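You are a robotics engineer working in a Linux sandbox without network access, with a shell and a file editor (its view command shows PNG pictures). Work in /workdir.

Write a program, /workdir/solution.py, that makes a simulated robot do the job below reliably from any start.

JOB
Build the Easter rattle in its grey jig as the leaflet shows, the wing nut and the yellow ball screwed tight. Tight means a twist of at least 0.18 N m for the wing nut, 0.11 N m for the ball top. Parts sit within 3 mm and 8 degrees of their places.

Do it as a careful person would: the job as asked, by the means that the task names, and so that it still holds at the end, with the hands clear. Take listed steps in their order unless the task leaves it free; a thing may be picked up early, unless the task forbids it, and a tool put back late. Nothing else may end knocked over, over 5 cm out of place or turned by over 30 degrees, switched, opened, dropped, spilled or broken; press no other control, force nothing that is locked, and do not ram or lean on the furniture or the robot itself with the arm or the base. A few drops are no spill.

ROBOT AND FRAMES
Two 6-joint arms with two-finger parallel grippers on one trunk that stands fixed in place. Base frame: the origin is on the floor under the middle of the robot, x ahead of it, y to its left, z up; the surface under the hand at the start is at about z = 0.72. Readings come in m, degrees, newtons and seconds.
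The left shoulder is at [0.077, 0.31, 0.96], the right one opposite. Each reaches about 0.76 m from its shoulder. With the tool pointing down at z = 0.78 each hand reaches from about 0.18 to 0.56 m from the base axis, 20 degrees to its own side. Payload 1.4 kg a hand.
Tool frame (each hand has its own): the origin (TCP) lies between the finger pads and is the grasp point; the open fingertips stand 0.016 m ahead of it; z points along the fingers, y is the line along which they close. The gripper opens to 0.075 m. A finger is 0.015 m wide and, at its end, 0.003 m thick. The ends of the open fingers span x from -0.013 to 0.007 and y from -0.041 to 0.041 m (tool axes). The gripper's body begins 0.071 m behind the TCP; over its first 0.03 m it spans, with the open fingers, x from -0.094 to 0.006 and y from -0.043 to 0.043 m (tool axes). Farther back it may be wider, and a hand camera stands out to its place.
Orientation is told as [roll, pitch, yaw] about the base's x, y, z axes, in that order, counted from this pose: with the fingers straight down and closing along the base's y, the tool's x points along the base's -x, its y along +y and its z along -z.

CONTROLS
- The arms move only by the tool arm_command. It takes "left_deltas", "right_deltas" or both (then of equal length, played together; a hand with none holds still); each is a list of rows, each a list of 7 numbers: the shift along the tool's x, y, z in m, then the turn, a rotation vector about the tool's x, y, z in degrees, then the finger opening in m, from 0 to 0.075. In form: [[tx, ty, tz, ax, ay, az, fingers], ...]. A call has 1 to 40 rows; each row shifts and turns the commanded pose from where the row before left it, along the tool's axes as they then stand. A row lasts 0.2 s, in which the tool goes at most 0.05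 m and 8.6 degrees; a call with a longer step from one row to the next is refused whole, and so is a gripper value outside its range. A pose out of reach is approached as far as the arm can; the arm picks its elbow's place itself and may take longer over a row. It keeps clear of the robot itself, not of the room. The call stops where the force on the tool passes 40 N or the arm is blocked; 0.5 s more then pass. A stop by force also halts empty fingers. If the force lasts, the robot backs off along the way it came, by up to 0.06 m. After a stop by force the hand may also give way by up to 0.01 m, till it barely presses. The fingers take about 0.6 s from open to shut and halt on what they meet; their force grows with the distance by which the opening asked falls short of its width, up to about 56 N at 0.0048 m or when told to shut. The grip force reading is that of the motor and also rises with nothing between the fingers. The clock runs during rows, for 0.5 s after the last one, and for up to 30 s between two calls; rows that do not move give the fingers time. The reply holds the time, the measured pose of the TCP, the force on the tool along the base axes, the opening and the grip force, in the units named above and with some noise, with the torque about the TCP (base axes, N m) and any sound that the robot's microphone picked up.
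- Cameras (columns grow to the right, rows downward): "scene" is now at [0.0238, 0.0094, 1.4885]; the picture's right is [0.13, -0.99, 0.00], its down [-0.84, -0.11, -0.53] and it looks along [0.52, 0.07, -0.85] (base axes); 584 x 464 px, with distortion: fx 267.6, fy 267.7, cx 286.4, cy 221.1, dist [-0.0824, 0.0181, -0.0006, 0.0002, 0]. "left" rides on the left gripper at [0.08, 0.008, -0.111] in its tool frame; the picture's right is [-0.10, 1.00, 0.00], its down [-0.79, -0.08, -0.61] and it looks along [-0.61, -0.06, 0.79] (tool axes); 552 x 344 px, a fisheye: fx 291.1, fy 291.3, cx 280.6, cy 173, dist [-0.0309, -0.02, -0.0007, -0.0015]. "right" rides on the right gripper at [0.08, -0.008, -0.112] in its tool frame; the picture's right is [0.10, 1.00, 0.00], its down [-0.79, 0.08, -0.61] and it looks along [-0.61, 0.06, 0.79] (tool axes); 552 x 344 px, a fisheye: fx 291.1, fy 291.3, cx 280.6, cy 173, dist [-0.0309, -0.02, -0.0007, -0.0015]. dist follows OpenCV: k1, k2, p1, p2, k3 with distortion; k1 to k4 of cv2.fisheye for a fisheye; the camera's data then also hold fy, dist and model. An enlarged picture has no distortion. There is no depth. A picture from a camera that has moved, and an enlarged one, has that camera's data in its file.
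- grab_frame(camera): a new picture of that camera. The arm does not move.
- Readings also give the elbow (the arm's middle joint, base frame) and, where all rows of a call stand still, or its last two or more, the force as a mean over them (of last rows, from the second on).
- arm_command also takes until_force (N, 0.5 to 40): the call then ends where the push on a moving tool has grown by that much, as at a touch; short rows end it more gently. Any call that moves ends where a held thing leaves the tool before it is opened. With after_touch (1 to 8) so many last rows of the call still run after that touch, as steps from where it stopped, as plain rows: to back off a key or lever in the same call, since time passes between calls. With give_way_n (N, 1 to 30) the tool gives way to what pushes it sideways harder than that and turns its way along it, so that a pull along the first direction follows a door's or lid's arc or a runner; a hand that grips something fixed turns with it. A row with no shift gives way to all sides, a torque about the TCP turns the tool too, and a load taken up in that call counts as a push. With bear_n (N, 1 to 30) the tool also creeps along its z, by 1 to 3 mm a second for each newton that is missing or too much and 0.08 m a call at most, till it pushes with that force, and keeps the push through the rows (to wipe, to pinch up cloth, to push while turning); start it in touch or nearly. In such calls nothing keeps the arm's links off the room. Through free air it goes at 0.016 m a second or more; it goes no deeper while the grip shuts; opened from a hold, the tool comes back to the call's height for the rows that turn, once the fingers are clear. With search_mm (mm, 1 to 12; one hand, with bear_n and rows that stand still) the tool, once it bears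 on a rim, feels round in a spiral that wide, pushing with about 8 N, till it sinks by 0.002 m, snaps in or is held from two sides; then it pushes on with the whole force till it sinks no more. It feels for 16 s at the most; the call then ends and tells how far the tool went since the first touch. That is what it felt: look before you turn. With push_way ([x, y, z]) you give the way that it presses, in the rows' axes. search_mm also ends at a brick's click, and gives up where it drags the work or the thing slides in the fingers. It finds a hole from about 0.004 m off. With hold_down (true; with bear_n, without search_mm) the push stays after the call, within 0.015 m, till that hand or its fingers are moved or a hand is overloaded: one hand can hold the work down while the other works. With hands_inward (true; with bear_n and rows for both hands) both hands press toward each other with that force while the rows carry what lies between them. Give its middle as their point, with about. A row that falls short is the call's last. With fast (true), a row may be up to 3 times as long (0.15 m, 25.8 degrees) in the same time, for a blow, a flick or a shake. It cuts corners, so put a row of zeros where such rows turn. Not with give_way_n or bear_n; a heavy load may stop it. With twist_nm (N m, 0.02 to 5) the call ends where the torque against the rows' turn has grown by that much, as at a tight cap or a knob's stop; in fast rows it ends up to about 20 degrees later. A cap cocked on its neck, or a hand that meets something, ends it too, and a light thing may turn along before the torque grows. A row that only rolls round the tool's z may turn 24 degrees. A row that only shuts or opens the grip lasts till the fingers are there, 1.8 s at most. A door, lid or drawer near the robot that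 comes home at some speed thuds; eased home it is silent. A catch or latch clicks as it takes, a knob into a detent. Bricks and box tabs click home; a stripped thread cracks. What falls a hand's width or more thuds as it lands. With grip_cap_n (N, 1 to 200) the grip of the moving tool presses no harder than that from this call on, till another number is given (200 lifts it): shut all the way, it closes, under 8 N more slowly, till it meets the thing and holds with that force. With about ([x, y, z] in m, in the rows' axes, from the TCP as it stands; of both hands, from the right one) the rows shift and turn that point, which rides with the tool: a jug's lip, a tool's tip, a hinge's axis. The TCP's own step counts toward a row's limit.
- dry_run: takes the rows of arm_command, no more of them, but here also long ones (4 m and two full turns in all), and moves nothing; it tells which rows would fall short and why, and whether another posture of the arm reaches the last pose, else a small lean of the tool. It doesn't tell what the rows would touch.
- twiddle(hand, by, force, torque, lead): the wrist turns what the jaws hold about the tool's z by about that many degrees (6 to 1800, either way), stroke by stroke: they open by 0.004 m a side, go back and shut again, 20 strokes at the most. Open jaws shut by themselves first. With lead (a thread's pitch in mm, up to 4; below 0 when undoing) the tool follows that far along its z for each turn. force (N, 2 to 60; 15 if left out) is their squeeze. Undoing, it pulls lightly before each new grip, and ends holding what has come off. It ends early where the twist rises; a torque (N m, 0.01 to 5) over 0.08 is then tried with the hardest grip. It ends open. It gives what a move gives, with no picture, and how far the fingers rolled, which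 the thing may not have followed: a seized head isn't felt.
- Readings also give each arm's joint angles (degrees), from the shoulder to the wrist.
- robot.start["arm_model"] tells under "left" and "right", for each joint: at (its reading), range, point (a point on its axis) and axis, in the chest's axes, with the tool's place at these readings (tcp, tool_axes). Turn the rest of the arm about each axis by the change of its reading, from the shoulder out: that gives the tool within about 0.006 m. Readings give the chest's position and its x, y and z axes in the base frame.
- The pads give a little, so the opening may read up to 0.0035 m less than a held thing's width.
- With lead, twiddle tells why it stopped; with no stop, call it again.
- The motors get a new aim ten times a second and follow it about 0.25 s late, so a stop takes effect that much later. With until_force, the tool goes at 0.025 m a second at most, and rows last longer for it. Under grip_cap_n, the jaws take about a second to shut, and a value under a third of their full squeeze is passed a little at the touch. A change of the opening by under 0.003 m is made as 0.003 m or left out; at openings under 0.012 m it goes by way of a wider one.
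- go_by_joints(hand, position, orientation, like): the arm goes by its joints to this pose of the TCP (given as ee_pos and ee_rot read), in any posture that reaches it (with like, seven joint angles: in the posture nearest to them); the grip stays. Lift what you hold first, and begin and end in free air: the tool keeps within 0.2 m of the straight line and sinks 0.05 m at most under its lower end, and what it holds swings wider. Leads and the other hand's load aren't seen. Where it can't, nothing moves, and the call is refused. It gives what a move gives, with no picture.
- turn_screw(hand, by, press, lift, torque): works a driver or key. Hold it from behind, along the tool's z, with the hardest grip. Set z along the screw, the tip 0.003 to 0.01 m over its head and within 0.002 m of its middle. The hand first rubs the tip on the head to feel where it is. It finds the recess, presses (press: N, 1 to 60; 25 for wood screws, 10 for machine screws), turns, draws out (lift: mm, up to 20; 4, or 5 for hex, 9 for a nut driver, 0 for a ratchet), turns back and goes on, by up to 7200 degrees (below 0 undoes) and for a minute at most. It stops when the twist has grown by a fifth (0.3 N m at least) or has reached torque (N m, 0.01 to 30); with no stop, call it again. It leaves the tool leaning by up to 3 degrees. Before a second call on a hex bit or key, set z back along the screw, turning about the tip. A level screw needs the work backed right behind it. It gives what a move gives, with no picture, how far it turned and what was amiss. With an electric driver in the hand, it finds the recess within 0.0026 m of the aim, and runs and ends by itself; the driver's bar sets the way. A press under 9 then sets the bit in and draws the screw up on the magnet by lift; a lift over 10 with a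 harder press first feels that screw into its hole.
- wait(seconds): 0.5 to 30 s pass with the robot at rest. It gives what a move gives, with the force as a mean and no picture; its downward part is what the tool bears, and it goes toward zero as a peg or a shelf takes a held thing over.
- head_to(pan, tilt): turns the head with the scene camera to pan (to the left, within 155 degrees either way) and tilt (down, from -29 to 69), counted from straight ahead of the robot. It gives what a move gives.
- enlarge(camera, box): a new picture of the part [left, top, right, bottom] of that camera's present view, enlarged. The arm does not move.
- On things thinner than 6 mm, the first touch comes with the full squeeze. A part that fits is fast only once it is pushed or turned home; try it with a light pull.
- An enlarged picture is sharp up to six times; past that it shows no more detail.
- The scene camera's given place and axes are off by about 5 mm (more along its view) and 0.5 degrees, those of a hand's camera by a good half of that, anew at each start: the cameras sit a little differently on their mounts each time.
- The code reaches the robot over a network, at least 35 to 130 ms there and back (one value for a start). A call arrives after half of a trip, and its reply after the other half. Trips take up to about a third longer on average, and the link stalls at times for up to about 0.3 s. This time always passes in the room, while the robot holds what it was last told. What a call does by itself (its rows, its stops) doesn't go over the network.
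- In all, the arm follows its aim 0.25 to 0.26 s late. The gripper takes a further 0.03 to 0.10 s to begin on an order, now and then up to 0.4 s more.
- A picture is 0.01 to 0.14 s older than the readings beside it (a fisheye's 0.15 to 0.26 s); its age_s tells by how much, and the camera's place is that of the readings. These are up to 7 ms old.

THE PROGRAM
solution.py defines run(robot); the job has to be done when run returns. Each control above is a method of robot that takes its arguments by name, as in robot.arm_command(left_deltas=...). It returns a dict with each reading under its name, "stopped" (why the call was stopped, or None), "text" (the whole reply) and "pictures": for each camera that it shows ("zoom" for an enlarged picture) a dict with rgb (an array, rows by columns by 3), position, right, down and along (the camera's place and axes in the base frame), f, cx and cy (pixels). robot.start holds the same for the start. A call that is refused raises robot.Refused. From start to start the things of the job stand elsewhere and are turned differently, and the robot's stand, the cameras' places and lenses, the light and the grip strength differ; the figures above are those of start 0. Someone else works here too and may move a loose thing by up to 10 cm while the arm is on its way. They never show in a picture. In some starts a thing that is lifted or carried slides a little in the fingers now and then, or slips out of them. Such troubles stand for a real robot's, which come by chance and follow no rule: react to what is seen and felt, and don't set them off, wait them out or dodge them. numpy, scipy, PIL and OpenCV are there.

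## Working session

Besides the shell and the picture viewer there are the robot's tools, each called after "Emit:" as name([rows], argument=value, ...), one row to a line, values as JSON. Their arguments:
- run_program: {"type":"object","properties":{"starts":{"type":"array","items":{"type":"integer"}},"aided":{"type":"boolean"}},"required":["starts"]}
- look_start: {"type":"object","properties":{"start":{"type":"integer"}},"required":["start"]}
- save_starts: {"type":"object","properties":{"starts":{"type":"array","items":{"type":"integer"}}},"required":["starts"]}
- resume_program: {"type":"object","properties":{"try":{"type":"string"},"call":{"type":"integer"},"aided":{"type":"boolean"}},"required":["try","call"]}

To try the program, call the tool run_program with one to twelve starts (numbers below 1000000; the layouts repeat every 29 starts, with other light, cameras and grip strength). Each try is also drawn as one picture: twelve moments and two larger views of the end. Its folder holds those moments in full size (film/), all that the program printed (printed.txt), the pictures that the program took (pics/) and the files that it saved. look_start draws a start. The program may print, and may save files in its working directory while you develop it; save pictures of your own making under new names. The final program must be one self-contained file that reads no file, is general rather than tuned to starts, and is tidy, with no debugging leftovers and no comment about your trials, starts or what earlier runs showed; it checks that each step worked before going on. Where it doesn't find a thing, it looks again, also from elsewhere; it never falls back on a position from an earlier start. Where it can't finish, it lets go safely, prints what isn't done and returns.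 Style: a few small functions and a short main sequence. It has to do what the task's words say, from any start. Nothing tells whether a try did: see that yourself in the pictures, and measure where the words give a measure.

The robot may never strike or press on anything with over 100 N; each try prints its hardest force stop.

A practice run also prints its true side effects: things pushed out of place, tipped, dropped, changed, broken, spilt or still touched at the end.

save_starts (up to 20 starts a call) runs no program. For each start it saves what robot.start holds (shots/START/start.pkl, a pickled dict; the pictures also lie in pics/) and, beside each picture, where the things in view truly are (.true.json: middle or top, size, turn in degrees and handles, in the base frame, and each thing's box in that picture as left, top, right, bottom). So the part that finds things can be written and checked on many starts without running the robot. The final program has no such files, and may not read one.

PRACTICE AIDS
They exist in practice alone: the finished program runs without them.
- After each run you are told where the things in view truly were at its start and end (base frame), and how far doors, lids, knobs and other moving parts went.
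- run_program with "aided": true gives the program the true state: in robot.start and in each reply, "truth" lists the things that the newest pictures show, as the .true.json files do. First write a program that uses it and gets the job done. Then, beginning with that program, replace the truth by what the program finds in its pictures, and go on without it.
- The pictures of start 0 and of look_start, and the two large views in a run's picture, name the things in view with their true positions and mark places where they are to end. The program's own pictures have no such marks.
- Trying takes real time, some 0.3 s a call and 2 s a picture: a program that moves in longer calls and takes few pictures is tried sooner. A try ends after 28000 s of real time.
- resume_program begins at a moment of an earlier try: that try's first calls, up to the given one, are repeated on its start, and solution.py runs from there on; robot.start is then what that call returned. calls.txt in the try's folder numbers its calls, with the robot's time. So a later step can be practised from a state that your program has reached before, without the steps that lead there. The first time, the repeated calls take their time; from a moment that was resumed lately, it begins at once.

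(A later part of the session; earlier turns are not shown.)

```bash
cd /workdir; cat src/c_plan.py
```

```text
# ---------------------------------------------------------------- planning grasps

WORK_AREA = np.c_[oblong(-0.46, 0.58, -0.25, 0.2), np.zeros(4)]  # in the jig's frame
SAFE_HEIGHT = TABLE + 0.17
PAD = np.array([0.0025, 0, 0.012])  # the point of the finger pads that is laid on a grip point
STAND_OFF = 0.1  # from how far a hand reaches for what the other holds
MAKESHIFT = 4  # the cost of a grip that is good for carrying a part, but not for fitting it


class Ground:
    """Height maps of what stands on the table, widened for each class of hand points."""
    CLEARANCES = ((2, 0.0008), (2, 0.003), (7, 0.005))  # sideways in mm, upward in m

    def __init__(self, frame, bodies):
        self.back = pose([0.6, 0.5, 0]) @ inv(frame)
        height = np.zeros((1400, 900), np.float32)
        for body in bodies:
            i, j, z = self.cells(self.back @ body.T, body.shape.cloud(0.0012))
            np.maximum.at(height, (i, j), np.float32(z))
        self.beds = cv2.erode(cv2.dilate(height, np.ones((5, 5))), np.ones((11, 11)))
        if bodies:  # the next workplace, and the leaflets behind the work
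            height[1160:, 300:] = 0.14
            height = np.maximum(height, np.float32(np.clip((np.arange(900) - 650) * 0.004, 0, 0.3)))
        self.taken = height > 0
        self.maps = np.array([cv2.dilate(height, np.ones((2 * r + 1, 2 * r + 1))) + lift for r, lift in self.CLEARANCES])

    @staticmethod
    def cells(T, points):
        x, y, z = np.moveaxis(np.float32(T[..., :3, :3]) @ np.float32(points.T) + np.float32(T[..., :3, 3:]), -2, 0)
        return np.int32(x * 1000).clip(0, 1399), np.int32(y * 1000).clip(0, 899), z

    def room(self, T, points, classes):
        """The least height to spare under points that ride with each of the poses T."""
        i, j, z = self.cells(self.back @ T, points)
        return (z - self.maps[classes, i, j]).min(-1)

    def bed(self, view, shape, T, lift, tip):
        """Lift a thing along the line of sight, and let it sink and tip (radians a step) until it rests."""
        R, centre = T[:3, :3], shape.cloud(0.004).mean(0)
        points = np.r_[shape.corners, shape.cloud(0.004)] - centre
        pixel, z = view.pixels(apply(T, centre)), apply(T, centre)[2] + lift
        for _ in range(4):
            i, j, height = self.cells(self.back @ pose(view.on_level(pixel, z), R), points)
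            x, y, _ = R @ points.T
            rise, *turn = linprog([1, 0, 0], np.c_[-np.ones_like(x), -y, x], height - self.beds[i, j],
                                  bounds=[(None, None), (-tip, tip), (-tip, tip)]).x
            R, z = rot([*turn, 0]) @ R, z + rise
        return pose(view.on_level(pixel, z), R) @ pose(-centre)

    def elbow_room(self, T, points):
        """How far points that ride with the poses T keep from all things, the table's edges and the jig's shadow."""
        free = np.uint8(~self.taken)
        free[:185] = free[:, :280] = free[480:870, 500:] = 0
        return cv2.distanceTransform(free, cv2.DIST_L2, 3)[self.cells(self.back @ T, points)[:2]].min(-1) / 1000

    def admits(self, tools, widths, extra):
        """Whether the hand is clear at each tool pose, with its jaws wider than the grip by extra (mm)."""
        clear = np.zeros(len(tools), bool)
        for width in np.unique(widths):
            for k in np.array_split(np.flatnonzero(widths == width), len(tools) // 500 + 1):
                clear[k] = self.room(tools[k], *hand_points(min(width + extra, 75))) > 0
        return clear


def sure_grips(name):
    """Where to grip a part for fitting it: (a point in mm, the direction of closing in degrees, cost)."""
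    faces = [((x, 0, z), 90, abs(x - 78) / 40 + max(z - 4, 0) / 5) for x in range(18, 160, 15) for z in (4, 5.7, 7.2)]
    return dict(
        handle=[((0, 0, z), a, cost) for z, cost in ((36, 1), (50, 0), (58, 0.2), (92, 1.5)) for a in (0, 90)],
        plain=faces + [((164, 0, 36), a, MAKESHIFT) for a in range(0, 180, 15)],
        cog=[((0, 0, z), a, z / 20) for z in (10, 15, 19) for a in np.arange(22.5, 180, 45)],
        block=[((x, 0, z), 90, abs(x - 148) / 20 + z / 20) for x in (136, 148, 160) for z in (12, 18)]
        + [((148, 0, z), 0, 2 + z / 20) for z in (12, 18)],
        reed=[((x, 0, z), 90, abs(x) / 30 + z / 20) for x in (-45, -30, -15, 0, 15) for z in (12, 17)],
        painted=faces,
        nut=[((0, 0, 12), 0, 0), ((0, 0, 10), 0, 0.2), ((0, 0, 8), 90, 1)],
        ball=[((0, 0, z), a, z / 10 - 1.1) for z in (11, 16) for a in range(0, 180, 15)])[name]


def jaws_round(name, frame, pitches, radius):
    """Tool poses that close on a part along a frame's x axis, and the part's width (mm) within a radius of that axis."""
    near = apply(inv(frame), SHAPES[name].cloud(0.001))
    span = near[norm(near[:, 1:], axis=1) < radius, 0]
    R = np.concatenate([frame[:3, :3] @ rz(-90) @ ry(pitches) @ flip for flip in rz([0, 180])])
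    return pose(apply(frame, [(span.min() + span.max()) / 2, 0, 0]) - R @ PAD, R), round(np.ptp(span) * 1000)


def all_grips(name):
    """Sets of (tool poses, width, cost): the sure grips, and makeshift ones from all sides however the part lies."""
    for point, direction, cost in sure_grips(name):
        yield *jaws_round(name, pose(np.divide(point, 1000), rz(direction)), np.arange(0, 360, 5), 0.005), cost
    shape = SHAPES[name]
    ways = ([0], range(0, 180, 15), (-25, 0, 25)) if shape.length < 0.1 else ((-0.04, 0.04), [90], [0])
    for attitude, shift, direction, slant in itertools.product(ATTITUDES[name] if name != 'handle' else [], *ways):
        lying = resting(shape, attitude, np.array([shift, 0]), 0)
        x, _, z = apply(lying, shape.cloud(0.002)).T
        top = z[abs(x) < 0.01].max()
        frame = pose([0, 0, max(top - 0.009, 0)], rz(direction) @ ry(slant))
        tools, width = jaws_round(name, inv(lying) @ frame, np.arange(130, 235, 5), 0.011)
        if width < 64:
            tools = lying @ tools
            tools[:, 2, 3] += (min(0.2 * top, 0.002) - lowest(tools, fingers(width + (14 if top > 0.02 else 6)))).clip(0)
            yield inv(lying) @ tools, width, MAKESHIFT + 2 * abs(np.sin(np.radians(2 * direction))) + abs(slant) / 12


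@functools.lru_cache(None)
def grasps(name):
    """All tool poses in a part's frame that grip it, with their widths in mm and their costs."""
    clear = [(T, width, cost) for tools, width, cost in all_grips(name) for T in tools if holds(name, T, width)]
    return [np.array(column) for column in zip(*clear)]


def holds(name, tool, width):
    """Whether a grasp lays both pads on a part and keeps the hand off the rest of it."""
    x, y, z = apply(inv(tool), SHAPES[name].cloud(0.002)).T * 1000
    in_palm = (z < -55) & (x < 13) & (x > -102) & (abs(y) < 50) | (norm([x - 87, y, z + 120], axis=0) < 30)
    in_finger = (abs(y) > width / 2 + 2.5) & (abs(y) < width / 2 + 30) & (z < 17) & (x < 8) & (x > z - 23)
    between = y[(z < 15) & (x < 7) & (x > z - 21)]
    return not (in_palm | in_finger).any() and len(between) > 0 and np.ptp(between) > width / 2


def strain(side, tools):
    """A cost for tool poses that lean far, look level or near a joint limit; infinite out of reach or at the trunk."""
    spare = slack(side, tools)
    lean = np.degrees(np.arccos(-tools[..., 2, 2].clip(-1, 1)))
    backward = np.degrees(np.arcsin(tools[..., 2, 0].clip(0, 1)))
    sight = np.degrees(np.arcsin(tools[..., 2, :3] @ [0.53, 0, -0.84]))
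    cost = ((lean - 15) / 30) ** 2 + backward / 20 + np.maximum(20 - sight, 0) / 8
    cost += np.maximum(20 - spare, 0) ** 2 / 80 + np.maximum(8 - spare, 0)
    x, y, z = np.moveaxis(tools[..., :3, :] @ WRIST, -1, 0)
    return np.where((spare > 0) & (lean < 97) & ((x > 0.21) | (abs(y) > 0.17) | (z > 0.93)), cost, np.inf)


def grasp_costs(side, name, poses, ground, among=None):
    """The cost of each grasp for holding a part at all these poses; the first is where the jaws work."""
    tools, widths, _ = grasps(name)
    cost = np.full(len(tools), np.inf)
    k = np.flatnonzero((poses[0] @ tools)[:, 2, 2] < -0.17 if among is None else among)
    cost[k] = np.max([strain(side, T @ tools[k]) for T in poses], axis=0)
    checks = [(poses[0], 6, np.inf), (poses[0], 1, np.inf), *[(T, 16, np.inf) for T in poses[2:]], (poses[0], 12, 1.5)]
    for T, extra, penalty in checks:
        k = np.flatnonzero(np.isfinite(cost))
        cost[k[~ground.admits(T @ tools[k], widths[k], extra)]] += penalty
    return cost


def stopovers(part, jig, ground):
    """Free poses on the table at which a part can be set down, and their costs. Small parts right themselves."""
    shape, count, turns = part.shape, 80000, [UPRIGHT]
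    if part.T[2, 2] < 0.8:
        turns += [*ATTITUDES[part.name][:3], *[rx(a) for a in (10, 20, 30) if shape.size < 0.1]]
    turn = RANDOM.integers(len(turns), size=count)
    rests = np.array([resting(shape, R, np.zeros(2), 0) for R in turns])
    places = RANDOM.uniform([-0.4, -0.21, 0], [0.54, 0.1, 0], (count, 3))
    spots = jig @ pose(places, rz(RANDOM.uniform(0, 360, count))) @ rests[turn]
    points = thin(shape.cloud(0.002), 0.012)
    room = np.concatenate([ground.elbow_room(some, points) for some in np.split(spots, 10)])
    keep = np.flatnonzero(room > 0.012)[:3000]
    return spots[keep], 3 * np.exp(-room[keep] / 0.03) + 2 * np.arccos(spots[keep, 2, 2].clip(-1, 1))


def cheapest(options):
    return min(options, key=lambda option: option[0])


def shortlist(cost, spread):
    """Some of the grasps that are within a spread of the cheapest."""
    return np.argsort(cost + spread * RANDOM.random(len(cost)))[:min(np.isfinite(cost).sum(), 25)]


def best_stopover(part, jig, ground, fetch, deliver):
    """The cheapest (cost, side, grasp, pose) for setting a part down between a grasp of fetch and one of deliver."""
    tools, widths, own = grasps(part.name)
    spots, total = stopovers(part, jig, ground)
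    bare, ups = Ground(jig, []), (inv(jig) @ spots)[:, 2].round(4)

    def options(costs):
        """For each spot the best cost, side and grasp. A skew grip is no good for tipping the part."""
        best = np.tile([np.inf, 0, 0], (len(spots), 1))
        for upward, (side, cost) in itertools.product(np.unique(ups, axis=0), costs.items()):
            cost = cost + 10 * (own - MAKESHIFT).clip(0) * (1 - upward[:3] @ part.T[2, :3])
            rows, k = np.flatnonzero((ups == upward).all(1)), np.flatnonzero(np.isfinite(cost))
            at = spots[rows[0]] @ tools[k]
            cost[k[(at[:, 2, 2] > -0.17) | ~bare.admits(at, widths[k], 12)]] = np.inf
            k = shortlist(cost, 2)
            if len(k):
                at = spots[rows, None] @ tools[k]
                sums = cost[k] + np.maximum(strain(side, at), strain(side, up(0.04) @ at))
                found = np.c_[sums.min(1), np.full(len(rows), side), k[sums.argmin(1)]]
                best[rows] = np.where(found[:, :1] < best[rows, :1], found, best[rows])
        return best

    first, second = options(fetch), options(deliver)
    total = total + first[:, 0] + np.minimum(second[:, 0], 30)
    for n in np.argsort(total)[:np.isfinite(total).sum()]:
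        k = np.int32([first[n, 2], second[n, 2]] if np.isfinite(second[n, 0]) else [first[n, 2]])
        if ground.admits(spots[n] @ tools[k], widths[k], 14).all():
            return total[n], int(first[n, 1]), k[0], spots[n]
    return np.inf, 0, 0, None


def laying(side, part, jig, ground):
    """The cost of each sure grasp from above for setting a part down upright, where it has a choice of spots."""
    tools, _, own = grasps(part.name)
    spots, cost = stopovers(part, jig, ground)[0], np.full(len(own), np.inf)
    k = np.flatnonzero((own < MAKESHIFT) & (tools[:, 2, 2] < -0.85))
    at = spots[spots[:, 2, 2] > 0.99][:400, None] @ tools[k]
    if len(at) > 8:
        cost[k] = own[k] + np.sort(np.maximum(strain(side, at), strain(side, up(0.04) @ at)), axis=0)[8]
    return cost


def best_handover(name, jig, fetch, deliver):
    """The cheapest (cost, side, grasp, pose, second grasp) for passing a part to the other hand in the air."""
    tools, widths, _ = grasps(name)
    places, turns = RANDOM.uniform([-0.15, -0.2, 0.2], [0.3, -0.08, 0.3], (6000, 3)), RANDOM.normal(size=(6000, 4))
    spots = jig @ pose(places, Rotation.from_quat(turns).as_matrix()) @ pose(-SHAPES[name].middle)
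    spots = spots[lowest(spots, SHAPES[name]) > SAFE_HEIGHT]

    def holders(side, costs):
        """Some grasps, each with the hand's points and its cost at every spot; the hand keeps to its own side."""
        for k in shortlist(costs[side], 15):
            at = spots @ tools[k]
            cost = np.maximum(strain(side, at), strain(side, at @ up(-STAND_OFF))) + costs[side][k]
            yield k, cKDTree(apply(tools[k], hand_points(widths[k] + 24)[0])), np.where(side * at[:, 1, 2] < -0.2, cost, np.inf)

    ways = [(np.inf, 0, 0, None, 0)]
    for side in fetch:
        for (a, giver, first), (b, taker, second) in itertools.product(holders(side, fetch), holders(-side, deliver)):
            if not giver.count_neighbors(taker, 0.02):
                ways.append(((first + second).min(), side, a, spots[(first + second).argmin()], b))
    return cheapest(ways)
```

```bash
cd /workdir; cat src/b_vision.py
```

```text
# ---------------------------------------------------------------- measuring in pictures

RANDOM = np.random.default_rng(0)
LEAST_MATCH = dict(handle=0.33, plain=0.45, painted=0.52)  # of a thing's edges, for it to count as seen; else 0.4


class Body:
    """A rigid thing or a camera with its believed pose: in the room, or riding on an arm's tool."""

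    def __init__(self, shape, local, arm=None, name=''):
        self.shape, self.local, self.arm, self.name = shape, local, arm, name
        self.middle = pose(shape.middle) if shape else np.eye(4)

    @property
    def T(self):
        return self.arm.tool @ self.local if self.arm else self.local

    @property
    def centre(self):
        return self.T @ self.middle

    def correct(self, d):
        self.local = self.local @ self.middle @ untwist(d) @ inv(self.middle)

    def moved(self, d):
        twin = Body(self.shape, self.T, name=self.name)
        twin.middle = self.middle
        twin.correct(d)
        return twin

    def motion(self):
        return adjoint(self.centre)


class Belief:
    """A Kalman filter over the errors of all poses and of the arms' readings."""

    def __init__(self):
        self.P, self.rows = np.zeros((0, 0)), {}

    def enrol(self, member, cov):
        self.rows[member] = slice(len(self.P), len(self.P) + len(cov))
        self.P = block_diag(self.P, cov)

    def loosen(self, member, cov):
        self.P[self.rows[member], self.rows[member]] += cov

    def motion(self, body):
        """How the errors move a body in the room."""
        A = np.zeros((6, len(self.P)))
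        for member in (body, getattr(body, 'arm', None)):
            if member in self.rows:
                A[:, self.rows[member]] = member.motion()
        return A

    def place(self, body, T, cov, arm, like):
        """Put a body at T, in the room or on an arm. It shares the error of the body `like`, plus cov."""
        if body not in self.rows:
            self.enrol(body, cov)
        A, k = self.motion(like) - self.motion(arm), self.rows[body]
        body.arm, body.local = arm, inv(arm.tool) @ T if arm else T
        A = adjoint(inv(body.centre)) @ A
        shared = A @ self.P
        self.P[k], self.P[:, k] = shared, shared.T
        self.P[k, k] = shared @ A.T + cov

    def measure(self, view, body, others, drifts=(0,), fixed=()):
        """Learn from a body's edges in a picture. Tells whether the body was seen; None if it is hidden.

        The body may have moved by the first covariance in drifts, or by a later one if that fits clearly better.
        The edges of bodies fixed to it help to find it.
        """
        A = adjoint(inv(body.centre)) @ (self.motion(body) - self.motion(view.camera))
        S = A @ self.P @ A.T + (doubt(0.8, 0.5) if fixed else doubt(0.12, 0.12))
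        whole = body.moved(np.zeros(6))
        if fixed:
            whole.shape = Shape(*[b.shape.placed(inv(body.T) @ b.T) for b in (body, *fixed)])
        others = [b for b in others if b not in (body, *fixed)]
        if len(outline(view, whole, others)[0]) < 20:
            return None
        fits = [locate(view, whole, S + drifts[0], others)]
        fits += [locate(view, whole, S + drift, others) for drift in drifts[1:] if fits[0][0] < 0.75]
        best = np.argmax([fit[0] - 0.1 * k for k, fit in enumerate(fits)])
        score, d, information = fits[best]
        shaded = body.name == 'handle' and body.arm is not None
        seen = score > LEAST_MATCH.get(body.name, 0.4) + (0.08 if best else -0.1 * shaded)
        NOTE(body, fits, best, seen)
        if body in self.rows:
            self.loosen(body, drifts[best if seen else 0])
        if not seen:
            return False
        W = inv(S + drifts[best])
        gain = self.P @ A.T
        step = gain @ W @ d
        self.P = self.P - gain @ (W - W @ inv(W + information) @ W) @ gain.T
        self.P = (self.P + self.P.T) / 2
        for member, k in self.rows.items():
            member.correct(step[k])
        return True


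def gradients(rgb, blur):
    image = rgb.astype(np.float32)
    grey = image.mean(2, keepdims=True)
    gain = np.float32(140 / np.percentile(grey[::4, ::4], 75).clip(70, 200))
    image = cv2.GaussianBlur(2 * image - grey, (0, 0), blur) * gain
    return [cv2.Sobel(image, cv2.CV_32F, *order, ksize=3, scale=1 / 8) for order in ((1, 0), (0, 1))]


def shrunk(image, k):
    return cv2.resize(image, None, fx=1 / k, fy=1 / k, interpolation=cv2.INTER_AREA)


class View:
    """Enlarged pictures of one camera, stitched into one."""

    def __init__(self, pictures, camera):
        self.camera, self.f, self.maps = camera, np.mean([p['f'] for p in pictures]), {}
        corners = np.array([(np.array([(0, 0), p['rgb'].shape[1::-1]]) - (p['cx'], p['cy'])) * self.f / p['f']
                            for p in pictures])
        self.c = -corners.min((0, 1))
        self.size = np.round(corners.max((0, 1)) + self.c).astype(int)
        self.rgb = np.zeros((*self.size[::-1], 3), np.uint8)
        for p, (corner, _) in zip(pictures, corners):
            cv2.warpAffine(p['rgb'], np.c_[np.eye(2) * self.f / p['f'], corner + self.c], tuple(self.size), self.rgb,
                           cv2.INTER_CUBIC, cv2.BORDER_TRANSPARENT)
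        self.grad = gradients(self.rgb, 1.0)

    def pixels(self, X):
        P = apply(inv(self.camera.T), X)
        return self.f * P[..., :2] / np.maximum(P[..., 2:], 1e-3) + self.c

    def on_level(self, pixel, z):
        T = self.camera.T
        ray = T[:3, :3] @ np.r_[(pixel - self.c) / self.f, 1]
        return T[:3, 3] + ray * (z - T[2, 3]) / ray[2]

    def edge_maps(self, k):
        """How clearly an edge of each of eight directions shows in the picture shrunk k times."""
        if k not in self.maps:
            gx, gy = gradients(shrunk(self.rgb, k), 0.6)
            s = np.array([norm(gx * np.cos(a) + gy * np.sin(a), axis=2) for a in np.arange(8) * np.pi / 8])
            s = np.maximum(s - 1.5 * np.roll(s, 4, 0), 0)
            self.maps[k] = np.float32(s / (s + 8))
        return self.maps[k]


def hidden(eye, X, bodies):
    """Which of the points X the bodies hide from the eye."""
    out = np.zeros(len(X), bool)
    for body in bodies:
        shape, back = body.shape, inv(body.T)
        origin = apply(back, eye)
        rays = apply(back, X) - origin
        far = norm(rays, axis=1)
        near = np.flatnonzero(~out & (norm(np.cross(rays, shape.middle - origin), axis=1) < far * shape.size / 2))
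        if len(near):
            tris = shape.tris[:, :3] - origin
            depth = (tris[:, 0] * shape.tris[:, 3]).sum(1)
            front = depth < 0
            tris, rays = tris[front], np.float32(rays[near] * (1 - 0.0006 / far[near, None]))
            walls = unit(np.sign(np.linalg.det(tris))[:, None, None] * np.cross(tris, np.roll(tris, -1, 1)))
            hit = rays @ np.float32(shape.tris[front, 3].T) < np.float32(depth[front])
            for k in range(3):
                hit &= rays @ np.float32(walls[:, k].T) > 0
            out[near] = hit @ np.float32(shape.signs[front]) > 0.5
    return out


def outline(view, body, others, gap=5.0):
    """Points on a body's visible edges: their places, and their pixels and normals in the picture."""
    eye, (start, end, first, second, corner) = view.camera.T[:3, 3], body.shape.edges.swapaxes(0, 1)
    sight = apply(inv(body.T), eye) - start
    one, two = dot(sight, first)[:, None], dot(sight, second)[:, None]
    rim = (one > 0) != (two > 0)
    rounded = dot(corner, first)[:, None] * unit(np.where(rim, abs(two) * first + abs(one) * second, corner)) - corner
    ends = apply(body.T, np.stack([start + rounded, end + rounded], 1)[rim[:, 0] | body.shape.sharp & (one[:, 0] > 0)])
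    depth = apply(inv(view.camera.T), ends)[..., 2].clip(0.03)
    length = norm(np.cross(ends[:, 1] - ends[:, 0], unit(ends.mean(1) - eye)), axis=1) * view.f / depth.mean(1)
    total = np.r_[0, np.cumsum(length)]
    at = np.arange(gap / 2, total[-1], gap)
    k = np.searchsorted(total, at) - 1
    along, share = ends[k, 1] - ends[k, 0], (at - total[k]) / length[k]
    X = ends[k, 0] + along * (share / (share + (1 - share) * depth[k, 1] / depth[k, 0]))[:, None]
    uv = view.pixels(X)
    keep = np.flatnonzero(((uv > 5) & (uv < view.size - 6)).all(1))
    keep = keep[~hidden(eye, X[keep], [body, *others])]
    return X[keep], uv[keep], unit(view.pixels(X[keep] + along[keep] / 100) - uv[keep]) @ [[0, 1], [-1, 0]]


def edge_offsets(view, uv, normal, reach):
    """Offsets along the normals at which the picture shows edges, and how clear these are."""
    steps = np.arange(-reach, reach + 1, dtype=np.float32)
    gx = gy = 0
    for aside in (-1.5, 0, 1.5):
        at = np.float32((uv + aside * normal[:, ::-1] * [1, -1])[:, None] + steps[:, None] * normal[:, None])
        gx, gy = (s + cv2.remap(g, at, None, cv2.INTER_LINEAR) / 3 for s, g in zip((gx, gy), view.grad))
    nx, ny = normal[:, 0, None, None], normal[:, 1, None, None]
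    across, along = norm(gx * nx + gy * ny, axis=2), norm(gx * ny - gy * nx, axis=2)
    a, b, c = across[:, :-2], across[:, 1:-1], across[:, 2:]
    clear = np.maximum(b - 2 * along[:, 1:-1] - 1, 0) * ((b > a) & (b >= c))
    return steps[1:-1] + (0.5 * (a - c) / np.minimum(a - 2 * b + c, -1e-6)).clip(-0.5, 0.5), clear / (clear + 5)


def leverage(view, body, X, normal):
    """Pixels that each edge point goes along its normal for a shift and turn of the body."""
    P = apply(inv(view.camera.T), X)
    g = np.c_[normal, -(normal * P[:, :2]).sum(1) / P[:, 2]] * view.f / P[:, 2:]
    g = g @ view.camera.T[:3, :3].T @ body.T[:3, :3]
    return np.c_[g, np.cross(apply(inv(body.centre), X), g)]


def slide(view, body, others, reach, k):
    """Slide a body's outline over the picture shrunk k times: the best score and its shift in pixels."""
    X, uv, normal = outline(view, body, others, 3.0 * k)
    r = int(reach / k) + 1
    score = np.zeros((2 * r + 1, 2 * r + 1), np.float32)
    directions = np.round(np.arctan2(normal[:, 1], normal[:, 0]) * 8 / np.pi).astype(int) % 8
    for b, (u, v) in zip(directions, np.round((uv + 0.5) / k - 0.5).astype(int)):
        patch = view.edge_maps(k)[b, max(v - r, 0):v + r + 1, max(u - r, 0):u + r + 1]
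        top, left = max(r - v, 0), max(r - u, 0)
        score[top:top + patch.shape[0], left:left + patch.shape[1]] += patch
    v, u = np.unravel_index(score.argmax(), score.shape)
    return score.max() / (len(X) + 5), k * np.array([u - r, v - r])


def align(view, body, S, others, d, blurs):
    """Refine the body's displacement d: how well its edges of all directions match, d, and the information gained."""
    W = inv(S)
    for blur in blurs:
        moved = body.moved(d)
        X, uv, normal = outline(view, moved, others)
        if len(X) < 12:
            return 0.0, d, 0 * W
        J, step = leverage(view, moved, X, normal), np.zeros(6)
        at, clear = edge_offsets(view, uv, normal, int(2.5 * blur) + 2)
        for _ in range(5):
            near = np.exp(-0.5 * ((at - (J @ step)[:, None]) / blur) ** 2)
            p = clear * near / ((clear * near).sum(1, keepdims=True) + 0.15) / (2 * blur ** 2)
            information = J.T @ (J * p.sum(1)[:, None])
            step = np.linalg.solve(information + W, J.T @ (p * at).sum(1) - W @ d)
        d = d + step
    match = (np.minimum(2 * clear, 1) * near).max(1)
    found, expected = (np.linalg.det(normal.T * m @ normal + 3 * np.mean(m) * np.eye(2)) for m in (match, 1))
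    return np.sqrt(found / expected) - 0.003 * d @ W @ d, d, information


def locate(view, body, S, others):
    """Find a body that is off its believed pose by the covariance S, from several first guesses."""
    X, uv, normal = outline(view, body, others)
    if len(X) < 12:
        return 0.0, np.zeros(6), np.zeros((6, 6))
    J = leverage(view, body, X, normal)
    spread = np.sqrt(np.percentile((J @ S * J).sum(1), 90))
    guesses = [(np.zeros(6), (3, 2, 1.5, 1.2))]
    if spread > 2:
        k, slid = int(np.clip(np.sqrt(spread), 2, 6)), []
        pull = np.linalg.solve(J.T @ J + inv(S), J.T @ normal)
        for d in [np.zeros(6), *RANDOM.multivariate_normal(np.zeros(6), S, int(min(2 * spread, 30)))]:
            score, shift = slide(view, body.moved(d), others, 3.5 * spread, k)
            slid.append((score, d + pull @ shift))
        guesses += [(d, (1.5 * k, k, 2, 1.5, 1.2, 1.2)) for _, d in sorted(slid, key=lambda s: -s[0])[:3]]
    return max((align(view, body, S, others, *guess) for guess in guesses), key=lambda fit: fit[0])


# ---------------------------------------------------------------- finding things on the table

COLOURS = dict(  # hue, saturation and value, the table being white
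    jig=((170, .05, .2), (270, .45, .95)), rack=((14, .3, .12), (30, .8, .65)), rest=((14, .35, .08), (30, 1, .5)),
    handle=((25, .33, .25), (39, .8, 1.2)), plain=((28, .33, .55), (42, .68, 1.3)), cog=((12, .5, .08), (32, 1, .95)),
    block=((95, .3, .08), (155, 1, .8)), reed=((29, .19, .35), (54, .8, 1.35)), painted=((-15, .6, .4), (12, 1, 1.4)),
    nut=((32, .45, .2), (50, 1, 1.1)), ball=((36, .65, .55), (54, 1, 1.4)))
UPRIGHT = np.eye(3)
ATTITUDES = dict(  # the ways in which a thing may lie, the usual one first
    handle=rx([90, 0]), plain=rx([0, 180, 110, -110]), cog=rx([0, 90]), block=[*rx([0, 90]), *ry([90, -90])], reed=rx([90, 0]),
    painted=rx([0, 180, 90, -90]), nut=[*FACING @ rz([0, 20, -20]), *rx([0, 120, 180])], ball=rx([0, 90, 130, 180, 60]))


def resting(shape, R, xy, z=TABLE):
    """The pose of a thing turned by R that rests at height z with its middle over xy."""
    return pose(np.r_[xy[:2] - R[:2] @ shape.middle, z - (shape.corners @ R[2]).min()], R)


def level_doubt(T, mm, degrees):
    """The covariance, in the frame T, of errors given along the room's axes."""
    turn = block_diag(T[:3, :3], T[:3, :3])
    return turn.T @ doubt(mm, degrees) @ turn


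def silhouette(view, body, k):
    """A body's silhouette in the picture shrunk k times, and where its corner lies."""
    tris = (view.pixels(apply(body.T, body.shape.tris[body.shape.signs > 0, :3])) + 0.5) / k - 0.5
    tris = tris.clip(-view.size, 2 * view.size)
    corner = np.floor(tris.min((0, 1))).astype(int) - 4
    tris = np.int32(np.round((tris - corner) * 16))
    mask = np.zeros(tris.max((0, 1))[::-1] // 16 + 6, np.uint8)
    for tri in tris:
        cv2.fillConvexPoly(mask, tri, 1, cv2.LINE_8, 4)
    return mask, corner


def coloured(view, name, area, known):
    """The pixels over an area of the table that have a thing's colour and show no known thing."""
    free = cv2.fillConvexPoly(np.zeros(view.size[::-1], np.uint8), cv2.convexHull(np.int32(view.pixels(area))), 1)
    white = np.median(view.rgb[::4, ::4][free[::4, ::4] > 0], axis=0)
    hsv = cv2.cvtColor(cv2.GaussianBlur(view.rgb, (0, 0), 0.8) / np.float32(white), cv2.COLOR_RGB2HSV)
    hsv[..., 0] = (hsv[..., 0] + 60) % 360 - 60
    like = lambda name: cv2.inRange(hsv, *np.array(COLOURS[name], float))
    for body in known:
        mask, corner = silhouette(view, body, 1)
        mask = cv2.warpAffine(mask, np.c_[np.eye(2), corner], tuple(view.size))
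        free &= 1 - cv2.dilate(mask & like(body.name) if body.shape.size > 0.15 else mask, np.ones((3, 3)))
    return np.float32(free & like(name))


def stencil(view, body, k):
    """Weights for a mask that should fill a body's silhouette and end at its rim; and where their corner lies."""
    inside, corner = silhouette(view, body, k)
    rim = cv2.dilate(inside, np.ones((7, 7))) - inside
    return np.float32(inside / inside.sum() - 0.7 * rim / rim.sum()), corner


def coverage(view, body, mask):
    weights, corner = stencil(view, body, 1)
    return (weights * cv2.warpAffine(mask, np.c_[np.eye(2), -corner], weights.shape[::-1])).sum()


def candidates(view, name, turns, z, mask):
    """Poses at which a thing's silhouette covers the mask, the best first."""
    shape = SHAPES[name]
    size = 0.85 * shape.size * view.f / (view.camera.T[2, 3] - z)
    k = 2 if size < 150 else 4
    mask, size = shrunk(mask, k), int(size / k)
    dense, padded, r = cv2.GaussianBlur(mask, (0, 0), size / 6), np.pad(mask, 2 * size), size // 3
    found, peak = [], dense.max()
    for _ in range(4):
        v, u = np.unravel_index(dense.argmax(), dense.shape)
        if dense[v, u] <= 0.15 * peak:
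            break
        cv2.circle(dense, (int(u), int(v)), int(0.6 * size), 0, -1)
        for R in turns:
            body = Body(shape, resting(shape, R, view.on_level(k * np.array([u, v]), z + shape.middle[2]), z), name=name)
            if np.ptp(view.pixels(apply(body.T, shape.corners)), axis=0).max() > 1.6 * k * size:
                continue
            weights, corner = stencil(view, body, k)
            (left, top), (rows, columns) = (corner + 2 * size - r).clip(0), np.add(weights.shape, 2 * r)
            score = cv2.matchTemplate(padded[top:top + rows, left:left + columns], weights, cv2.TM_CCORR)
            shift = k * (np.array(np.unravel_index(score.argmax(), score.shape)[::-1]) - r)
            middle = body.centre[:3, 3]
            body.local[:3, 3] += view.on_level(view.pixels(middle) + shift, middle[2]) - middle
            found.append((score.max(), body.T))
    return [T for _, T in sorted(found, key=lambda f: -f[0])]
```

```bash
cd /workdir; cat src/d_arm.py; ls dev | head -120; cat dev/t40.py dev/t44.py; cat dev/solution_wrapper.py
```

```text
# ---------------------------------------------------------------- the arms

WRIST_FRICTION = 0.06  # N m
LOW_PASS = 0.055  # how high a low route passes over everything within its berth
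BERTH = pose(0.015 * np.mgrid[-3:4, -3:4, :1].reshape(3, -1).T)


def tool_reading(reply, name):
    return pose(reply[name + '_ee_pos'], Rotation.from_euler('xyz', reply[name + '_ee_rot'], True).as_matrix() @ DOWN)


def camera_pose(picture):
    return pose(picture['position'], rot(rotvec(np.c_[picture['right'], picture['down'], picture['along']])))


def enlarged(robot, name, camera, points):
    """An enlarged picture of the part of a camera's view that holds these points."""
    lens, P = camera.lens, apply(inv(camera.T), points)
    off_axis = np.arctan2(norm(P[:, :2], axis=1), P[:, 2])[:, None]
    r = off_axis if lens['model'] == 'fisheye' else np.tan(off_axis.clip(0, 1))
    uv = lens['f'] * unit(P[:, :2]) * r * (1 + lens['dist'][0] * r ** 2 + lens['dist'][1] * r ** 4) + (lens['cx'], lens['cy'])
    size = np.array(lens['rgb'].shape[1::-1])
    lo = uv.min(0).clip(0, size - 60)
    hi = uv.max(0).clip(lo + 60, size)
    return robot.enlarge(camera=name, box=[int(v) for v in (*lo, *hi)])['pictures']['zoom']


def rows_along(aim, poses, opening, stride=0.04):
    """Rows, rounded as the robot rounds them, that lead from the aim through the poses; and the aim at their end."""
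    rows = []
    for T in poses:
        d = twist(inv(aim) @ T)
        count = max(int(np.ceil(max(norm(d[:3]) / stride, np.degrees(norm(d[3:])) / 8.2))), 1)
        for left in range(count, 0, -1):
            d = twist(inv(aim) @ T) / left
            shift, turn = d[:3].round(4), np.degrees(d[3:]).round(2)
            rows.append([*shift.tolist(), *turn.tolist(), opening])
            aim = aim @ pose(shift, rot(np.radians(turn)))
    return rows, aim


class Arm:
    """An arm: `aim` is the commanded pose, `read` the reading, and `tool` the believed true pose.

    Its errors are six joint offsets, six joints' give under gravity, and a shift and turn of its base.
    """

    def __init__(self, robot, name, belief):
        self.robot, self.name, self.side, self.belief = robot, name, SIDES[name], belief
        self.errors, self.opening = np.zeros(16), 0.075
        self.held = self.grasp = self.source = None
        self.reply = robot.start
        self.mount = inv(tool_reading(robot.start, name)) @ camera_pose(robot.start['pictures'][name])
        self.camera = Body(None, self.mount, self)
        self.camera.lens = robot.start['pictures'][name]
        belief.enrol(self.camera, doubt(3.5, 0.3))
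        belief.enrol(self, self.first_doubt())
        self.aim = self.read = tool_reading(robot.start, name)
        self.correct(0)

    def first_doubt(self):
        """The joints may be off by degrees, yet over the table the fingertips are off by millimetres only."""
        information = np.diag(np.r_[np.radians([1, 1, 1.3, 2, 2, 2, 0.01, 0.2, 0.3, 0.8, 0.8, 0.8]), [0.003] * 3, 0.005] ** -2)
        for x, y in ((0.35, 0), (0.35, 0.4), (0.52, 0.2)):
            self.read = pose([x, y * self.side, 0.8], ry(-25) @ DOWN)
            self.correct(0)
            shift = (adjoint(pose(-self.read[:3, 3])) @ self.motion())[:3]
            information += shift.T @ shift / 0.01 ** 2
        return inv(information)

    @property
    def width(self):
        return self.reply[self.name + '_width']

    @property
    def torque(self):
        """The torque against a clockwise turn about the vertical, beyond the joints' own friction."""
        return self.reply[self.name + '_wrist_torque'][2] - WRIST_FRICTION

    @property
    def jaws(self):
        return Body(fingers(round(self.width * 1000, 1)), np.eye(4), self, 'fingers')

    @property
    def blinds(self):
        """What of the arm may stand between a camera and the work."""
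        ends = apply(self.base, self.points[2:4])
        along = unit(ends[1] - ends[0])
        forearm = pose(ends[0], np.c_[self.axes[3], np.cross(along, self.axes[3]), along])
        return [Body(HAND, self.tool), Body(FOREARM_SHAPE, forearm)]

    @property
    def base(self):
        return pose(self.errors[12:15], rot([0, 0, self.errors[15]]))

    def loads(self, q):
        """The torque of the arm's weight on each joint."""
        T, points, axes = chain(self.side, q)
        places = [points[1], points[1:3].mean(0), points[2:4].mean(0), points[3], points[5], apply(T, [-0.03, 0, -0.1])]
        weights = np.outer([0, 1.4, 1.0, 0.4, 0.4, 0.8], [0, 0, -9.81])
        return np.array([np.cross(places[j:] - points[j], weights[j:]).sum(0) @ axes[j] for j in range(6)])

    def correct(self, d):
        self.errors = self.errors + d
        q = joints(self.side, self.read)
        self.load = self.loads(q)
        T, self.points, self.axes = chain(self.side, q + self.errors[:6] + self.errors[6:12] * self.load)
        self.tool = self.base @ T @ inv(chain(self.side, q)[0]) @ self.read

    def motion(self):
        turns = np.c_[np.cross(self.points, self.axes), self.axes].T
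        return np.c_[turns, turns * self.load, np.eye(6)[:, [0, 1, 2, 5]]]

    def reading_at(self, T):
        """What the arm will read when its tool truly is at T, or as near to it as the joints go."""
        q = joints(self.side, inv(self.base) @ T)
        return chain(self.side, (q - self.errors[:6] - self.errors[6:12] * self.loads(q)).clip(*RANGE))[0]

    def distrust(self, amount):
        self.belief.loosen(self, amount * np.diag(np.r_[np.radians([0.1] * 3 + [0.2] * 3), np.zeros(10)] ** 2))

    def note(self, read):
        """Take a new reading; the farther the arm went, the less its errors are known."""
        d = twist(inv(self.read) @ read)
        self.distrust(min(norm(d[:3]) / 0.15 + norm(d[3:]), 1.5) + 0.03)
        self.read = read
        self.correct(0)

    def send(self, aims, stride=0.04):
        """Lead the aim through poses. Where the robot stops or falls short, it aims at where it has got to."""
        rows, aim = rows_along(self.aim, aims, self.opening, stride)
        rows.append([0] * 6 + [self.opening])
        for k in range(0, len(rows), 40):
            self.reply = self.robot.arm_command(**{self.name + '_deltas': rows[k:k + 40]})
            self.note(tool_reading(self.reply, self.name))
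            if self.reply['stopped'] or 'out of reach' in self.reply['text']:
                aim = self.read
                break
        self.aim = aim
        if self.reply['stopped']:
            raise Trouble(f"the {self.name} arm was stopped: {self.reply['stopped']}")

    def follow(self, poses, stride=0.04):
        self.send([self.reading_at(T) for T in poses], stride)

    def go(self, T, stride=0.02):
        """Go in a straight line."""
        d = twist(inv(self.tool) @ T)
        count = int(norm(d[:3]) / 0.02) + 1
        self.follow([self.tool @ untwist(d * k / count) for k in range(1, count + 1)], stride)

    def settle(self, T, within=0.001):
        """Work off what the joints' friction has left of the way to T, unless something bears the hand."""
        lead = np.zeros(3)
        for _ in range(4):
            error = (T - self.tool)[:3, 3]
            if self.reply[self.name + '_ft_force'][2] > 4:
                error[2] = 0
            if norm(error) < within:
                break
            lead = (lead + 0.7 * error).clip(-0.007, 0.007)
            self.follow([pose(lead) @ T])

    def relax(self):
        """Stop pushing sideways."""
        self.follow([up(-0.001) @ self.tool])

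    def mean_torque(self):
        readings = []
        for _ in range(4):
            self.send([])
            readings.append(self.torque)
        return np.mean(readings)

    def set_jaws(self, opening):
        self.opening = float(np.clip(opening, 0, 0.075))
        self.send([])

    def riders(self):
        """Points on the hand and on what it holds, in the tool's frame."""
        points = thin(hand_points(75)[0], 0.015)
        return np.r_[points, apply(self.held.local, thin(self.held.shape.cloud(0.002), 0.008))] if self.held else points

    def shortfall(self, T, points, ground):
        """How far T lies too low for travel. A small part, which could roll away, is carried close over the ground."""
        need = SAFE_HEIGHT - apply(T, points)[:, 2].min()
        if ground and self.held and self.held.shape.size < 0.1:
            need = min(need, LOW_PASS - ground.room(BERTH @ T, points, 2).min())
        return max(need, 0)

    def above(self, T, points, ground=None):
        """T, raised toward the height for travel as far as the arm reaches."""
        raised = pose(np.outer(np.linspace(0, self.shortfall(T, points, ground), 12), [0, 0, 1])) @ T
        return raised[max(np.cumprod(slack(self.side, raised) > -3).sum() - 1, 0)]

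    def travel(self, T, ground):
        """Rise, swing over everything on the table, and come down to T."""
        points = self.riders()
        start, end = self.above(self.tool, points, ground), self.above(T, points, ground)
        a, b = joints(self.side, start), joints(self.side, end)
        share = np.linspace(0, 1, int(np.degrees(abs(b - a).max()) / 6) + 3)
        for tuck in np.radians([0, 15, 30, 45]):
            path = []
            for q in a + np.outer(share, b - a) + np.outer(np.sin(np.pi * share), [0, -0.6, 1, -0.4, 0, 0]) * tuck:
                while self.shortfall(chain(self.side, q)[0], points, ground) > 0.001:
                    q[1] -= 0.02
                path.append(chain(self.side, q)[0])
            if ground.room(np.array(path), points, 2).min() > 0.01:
                break
        self.go(start)
        self.follow([*path[:1] * 2, *path, *path[-1:], end])
        lag = twist(inv(self.read) @ self.aim)
        if norm(lag[:3]) > 0.008 or norm(lag[3:]) > 0.03:
            self.aim = self.read
        self.go(T)

    def park(self, pan, ground):
        """Leave the work area and the head camera's view."""
        R = rz(55 * self.side + pan / 2)
        T = pose([0.06, 0.3 * self.side, 0.97] + 0.25 * R[:, 0], R @ DOWN)
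        if norm((self.tool - T)[:3, 3]) > 0.04:
            self.travel(T, ground)

    def view(self, points):
        """The hand camera's view of some points. A high force reading tells that a joint may still be sliding."""
        if norm(self.reply[self.name + '_ft_force']) > 5:
            self.send([])
        picture = enlarged(self.robot, self.name, self.camera, points)
        self.note(camera_pose(picture) @ inv(self.mount))
        return View([picture], self.camera)
__pycache__
ba.py
ba2.pkl
ba2.py
build.py
ck
ck.py
data.py
dbg.py
dd.py
det.py
drops.py
drops2.py
ed.py
ex.py
final.py
final_v045.py
final_v049.py
final_v052.py
jigs.json
kin.py
lkv.py
lv.py
models.py
mont.py
ovw.py
rattle.py
s16.pkl
showlog.py
showshots.py
solution_v037.py
solution_wrapper.py
t1.py
t10.py
t11.py
t12.py
t13.py
t14.py
t15.py
t16.py
t2.py
t20.py
t21.py
t22.py
t23.py
t24.py
t25.py
t26.py
t27.py
t3.py
t30.py
t31.py
t32.py
t33.py
t34.py
t4.py
t40.py
t41.py
t42.py
t43.py
t44.py
t45.py
t46.py
t5.py
t6.py
t7.py
t8.py
t9.py
thr.py
tq.py
vis.py
wrap.py
"""replay the first survey of a run from its pics: t40.py 038_start16"""
import sys,glob,json,pickle,cv2,numpy as np
import rattle as r, dbg
from rattle import *
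np.set_printoptions(precision=3,suppress=True,linewidth=200)
class Replay:
    Refused=Exception
    def __init__(s,run):
        s.start=pickle.load(open(f"/workdir/shots/{run.split('start')[1]}/start.pkl",'rb'))
        s.files=sorted(glob.glob(f'/workdir/runs/{run}/pics/*_zoom.png'),key=lambda f:int(f.split('/')[-1].split('_')[0]))
    def enlarge(s,**k):
        f=s.files.pop(0); p=json.load(open(f[:-3]+'json')); p['rgb']=cv2.imread(f)[...,::-1].copy()
        return dict(pictures=dict(zoom=p))
def first(run,verbose=True):
    r.trace=(lambda *a: print(*a)) if verbose else (lambda *a:0)
    w=Workshop(Replay(run)); w.park=lambda:0
    v=w.survey(); return w,v
if __name__=='__main__':
    w,v=first(sys.argv[1])
    for n,b in w.things.items(): print(n,b.centre[:3,3],round(yaw(b.T)))
    im=dbg.draw(v,list(w.things.values())); cv2.imwrite('/tmp/m.png',im); print(im.shape)
import sys,wrap
from rattle import *
import rattle as r
np.set_printoptions(precision=3,suppress=True,linewidth=200)
wrap.RB=type('R',(),dict(n=0,t=0))()
for ck in sys.argv[2:]:
    w,x=wrap.U(open(f'/workdir/runs/{sys.argv[1]}/ck/{ck}.pkl','rb')).load()
    name=ORDER[len(w.done)]; part=w.things[name]; earlier=ORDER[:ORDER.index(name)]; own=grasps(name)[2]
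    fetch,seats,entry=w.fetching(name,w.ground(name)),w.seats(name),up(SEATS[name][2]/1000+.006)
    g=w.ground(name,*earlier,fitted=earlier)
    at={s:np.array([grasp_costs(s,name,[G,entry@G],g,own<MAKESHIFT) for G in seats]) for s in w.arms}
    print(ck,name,part.centre[:3,3],round(yaw(part.T)),part.T[2],'tried',w.tried[name])
    for s in w.arms:
        d=own+at[s].min(0); print('  ',s,'fetch',np.isfinite(fetch[s]).sum(),fetch[s].min().round(1),'deliver',np.isfinite(d).sum(),np.sort(d)[:3],np.argsort(d)[:3],'direct',(fetch[s]+at[s]).min().round(1),(fetch[s]+at[s]).argmin())
    J=w.things['jig'].T; print('   jig',J[2].round(5).tolist(),'part in jig',(inv(J)@part.T)[2].round(5).tolist())
    tools,widths,_=grasps(name); s=-1; d=own+at[s].min(0); gg=w.ground(name)
    for k in np.argsort(d)[:14]:
        T=part.T@tools[k]; print('     ',k,d[k].round(1),(apply(tools[k],PAD)*1000).round(1),tools[k][:3,2].round(2),'strain',strain(s,T).round(1),'room',[round(1000*float(gg.room(T,*hand_points(widths[k]+e))),2) for e in (1,6,12)],'fetch',fetch[s][k].round(1))
import sys
sys.path.insert(0,'/workdir/dev')
from wrap import *
def run(robot): main(robot, most=4)
```

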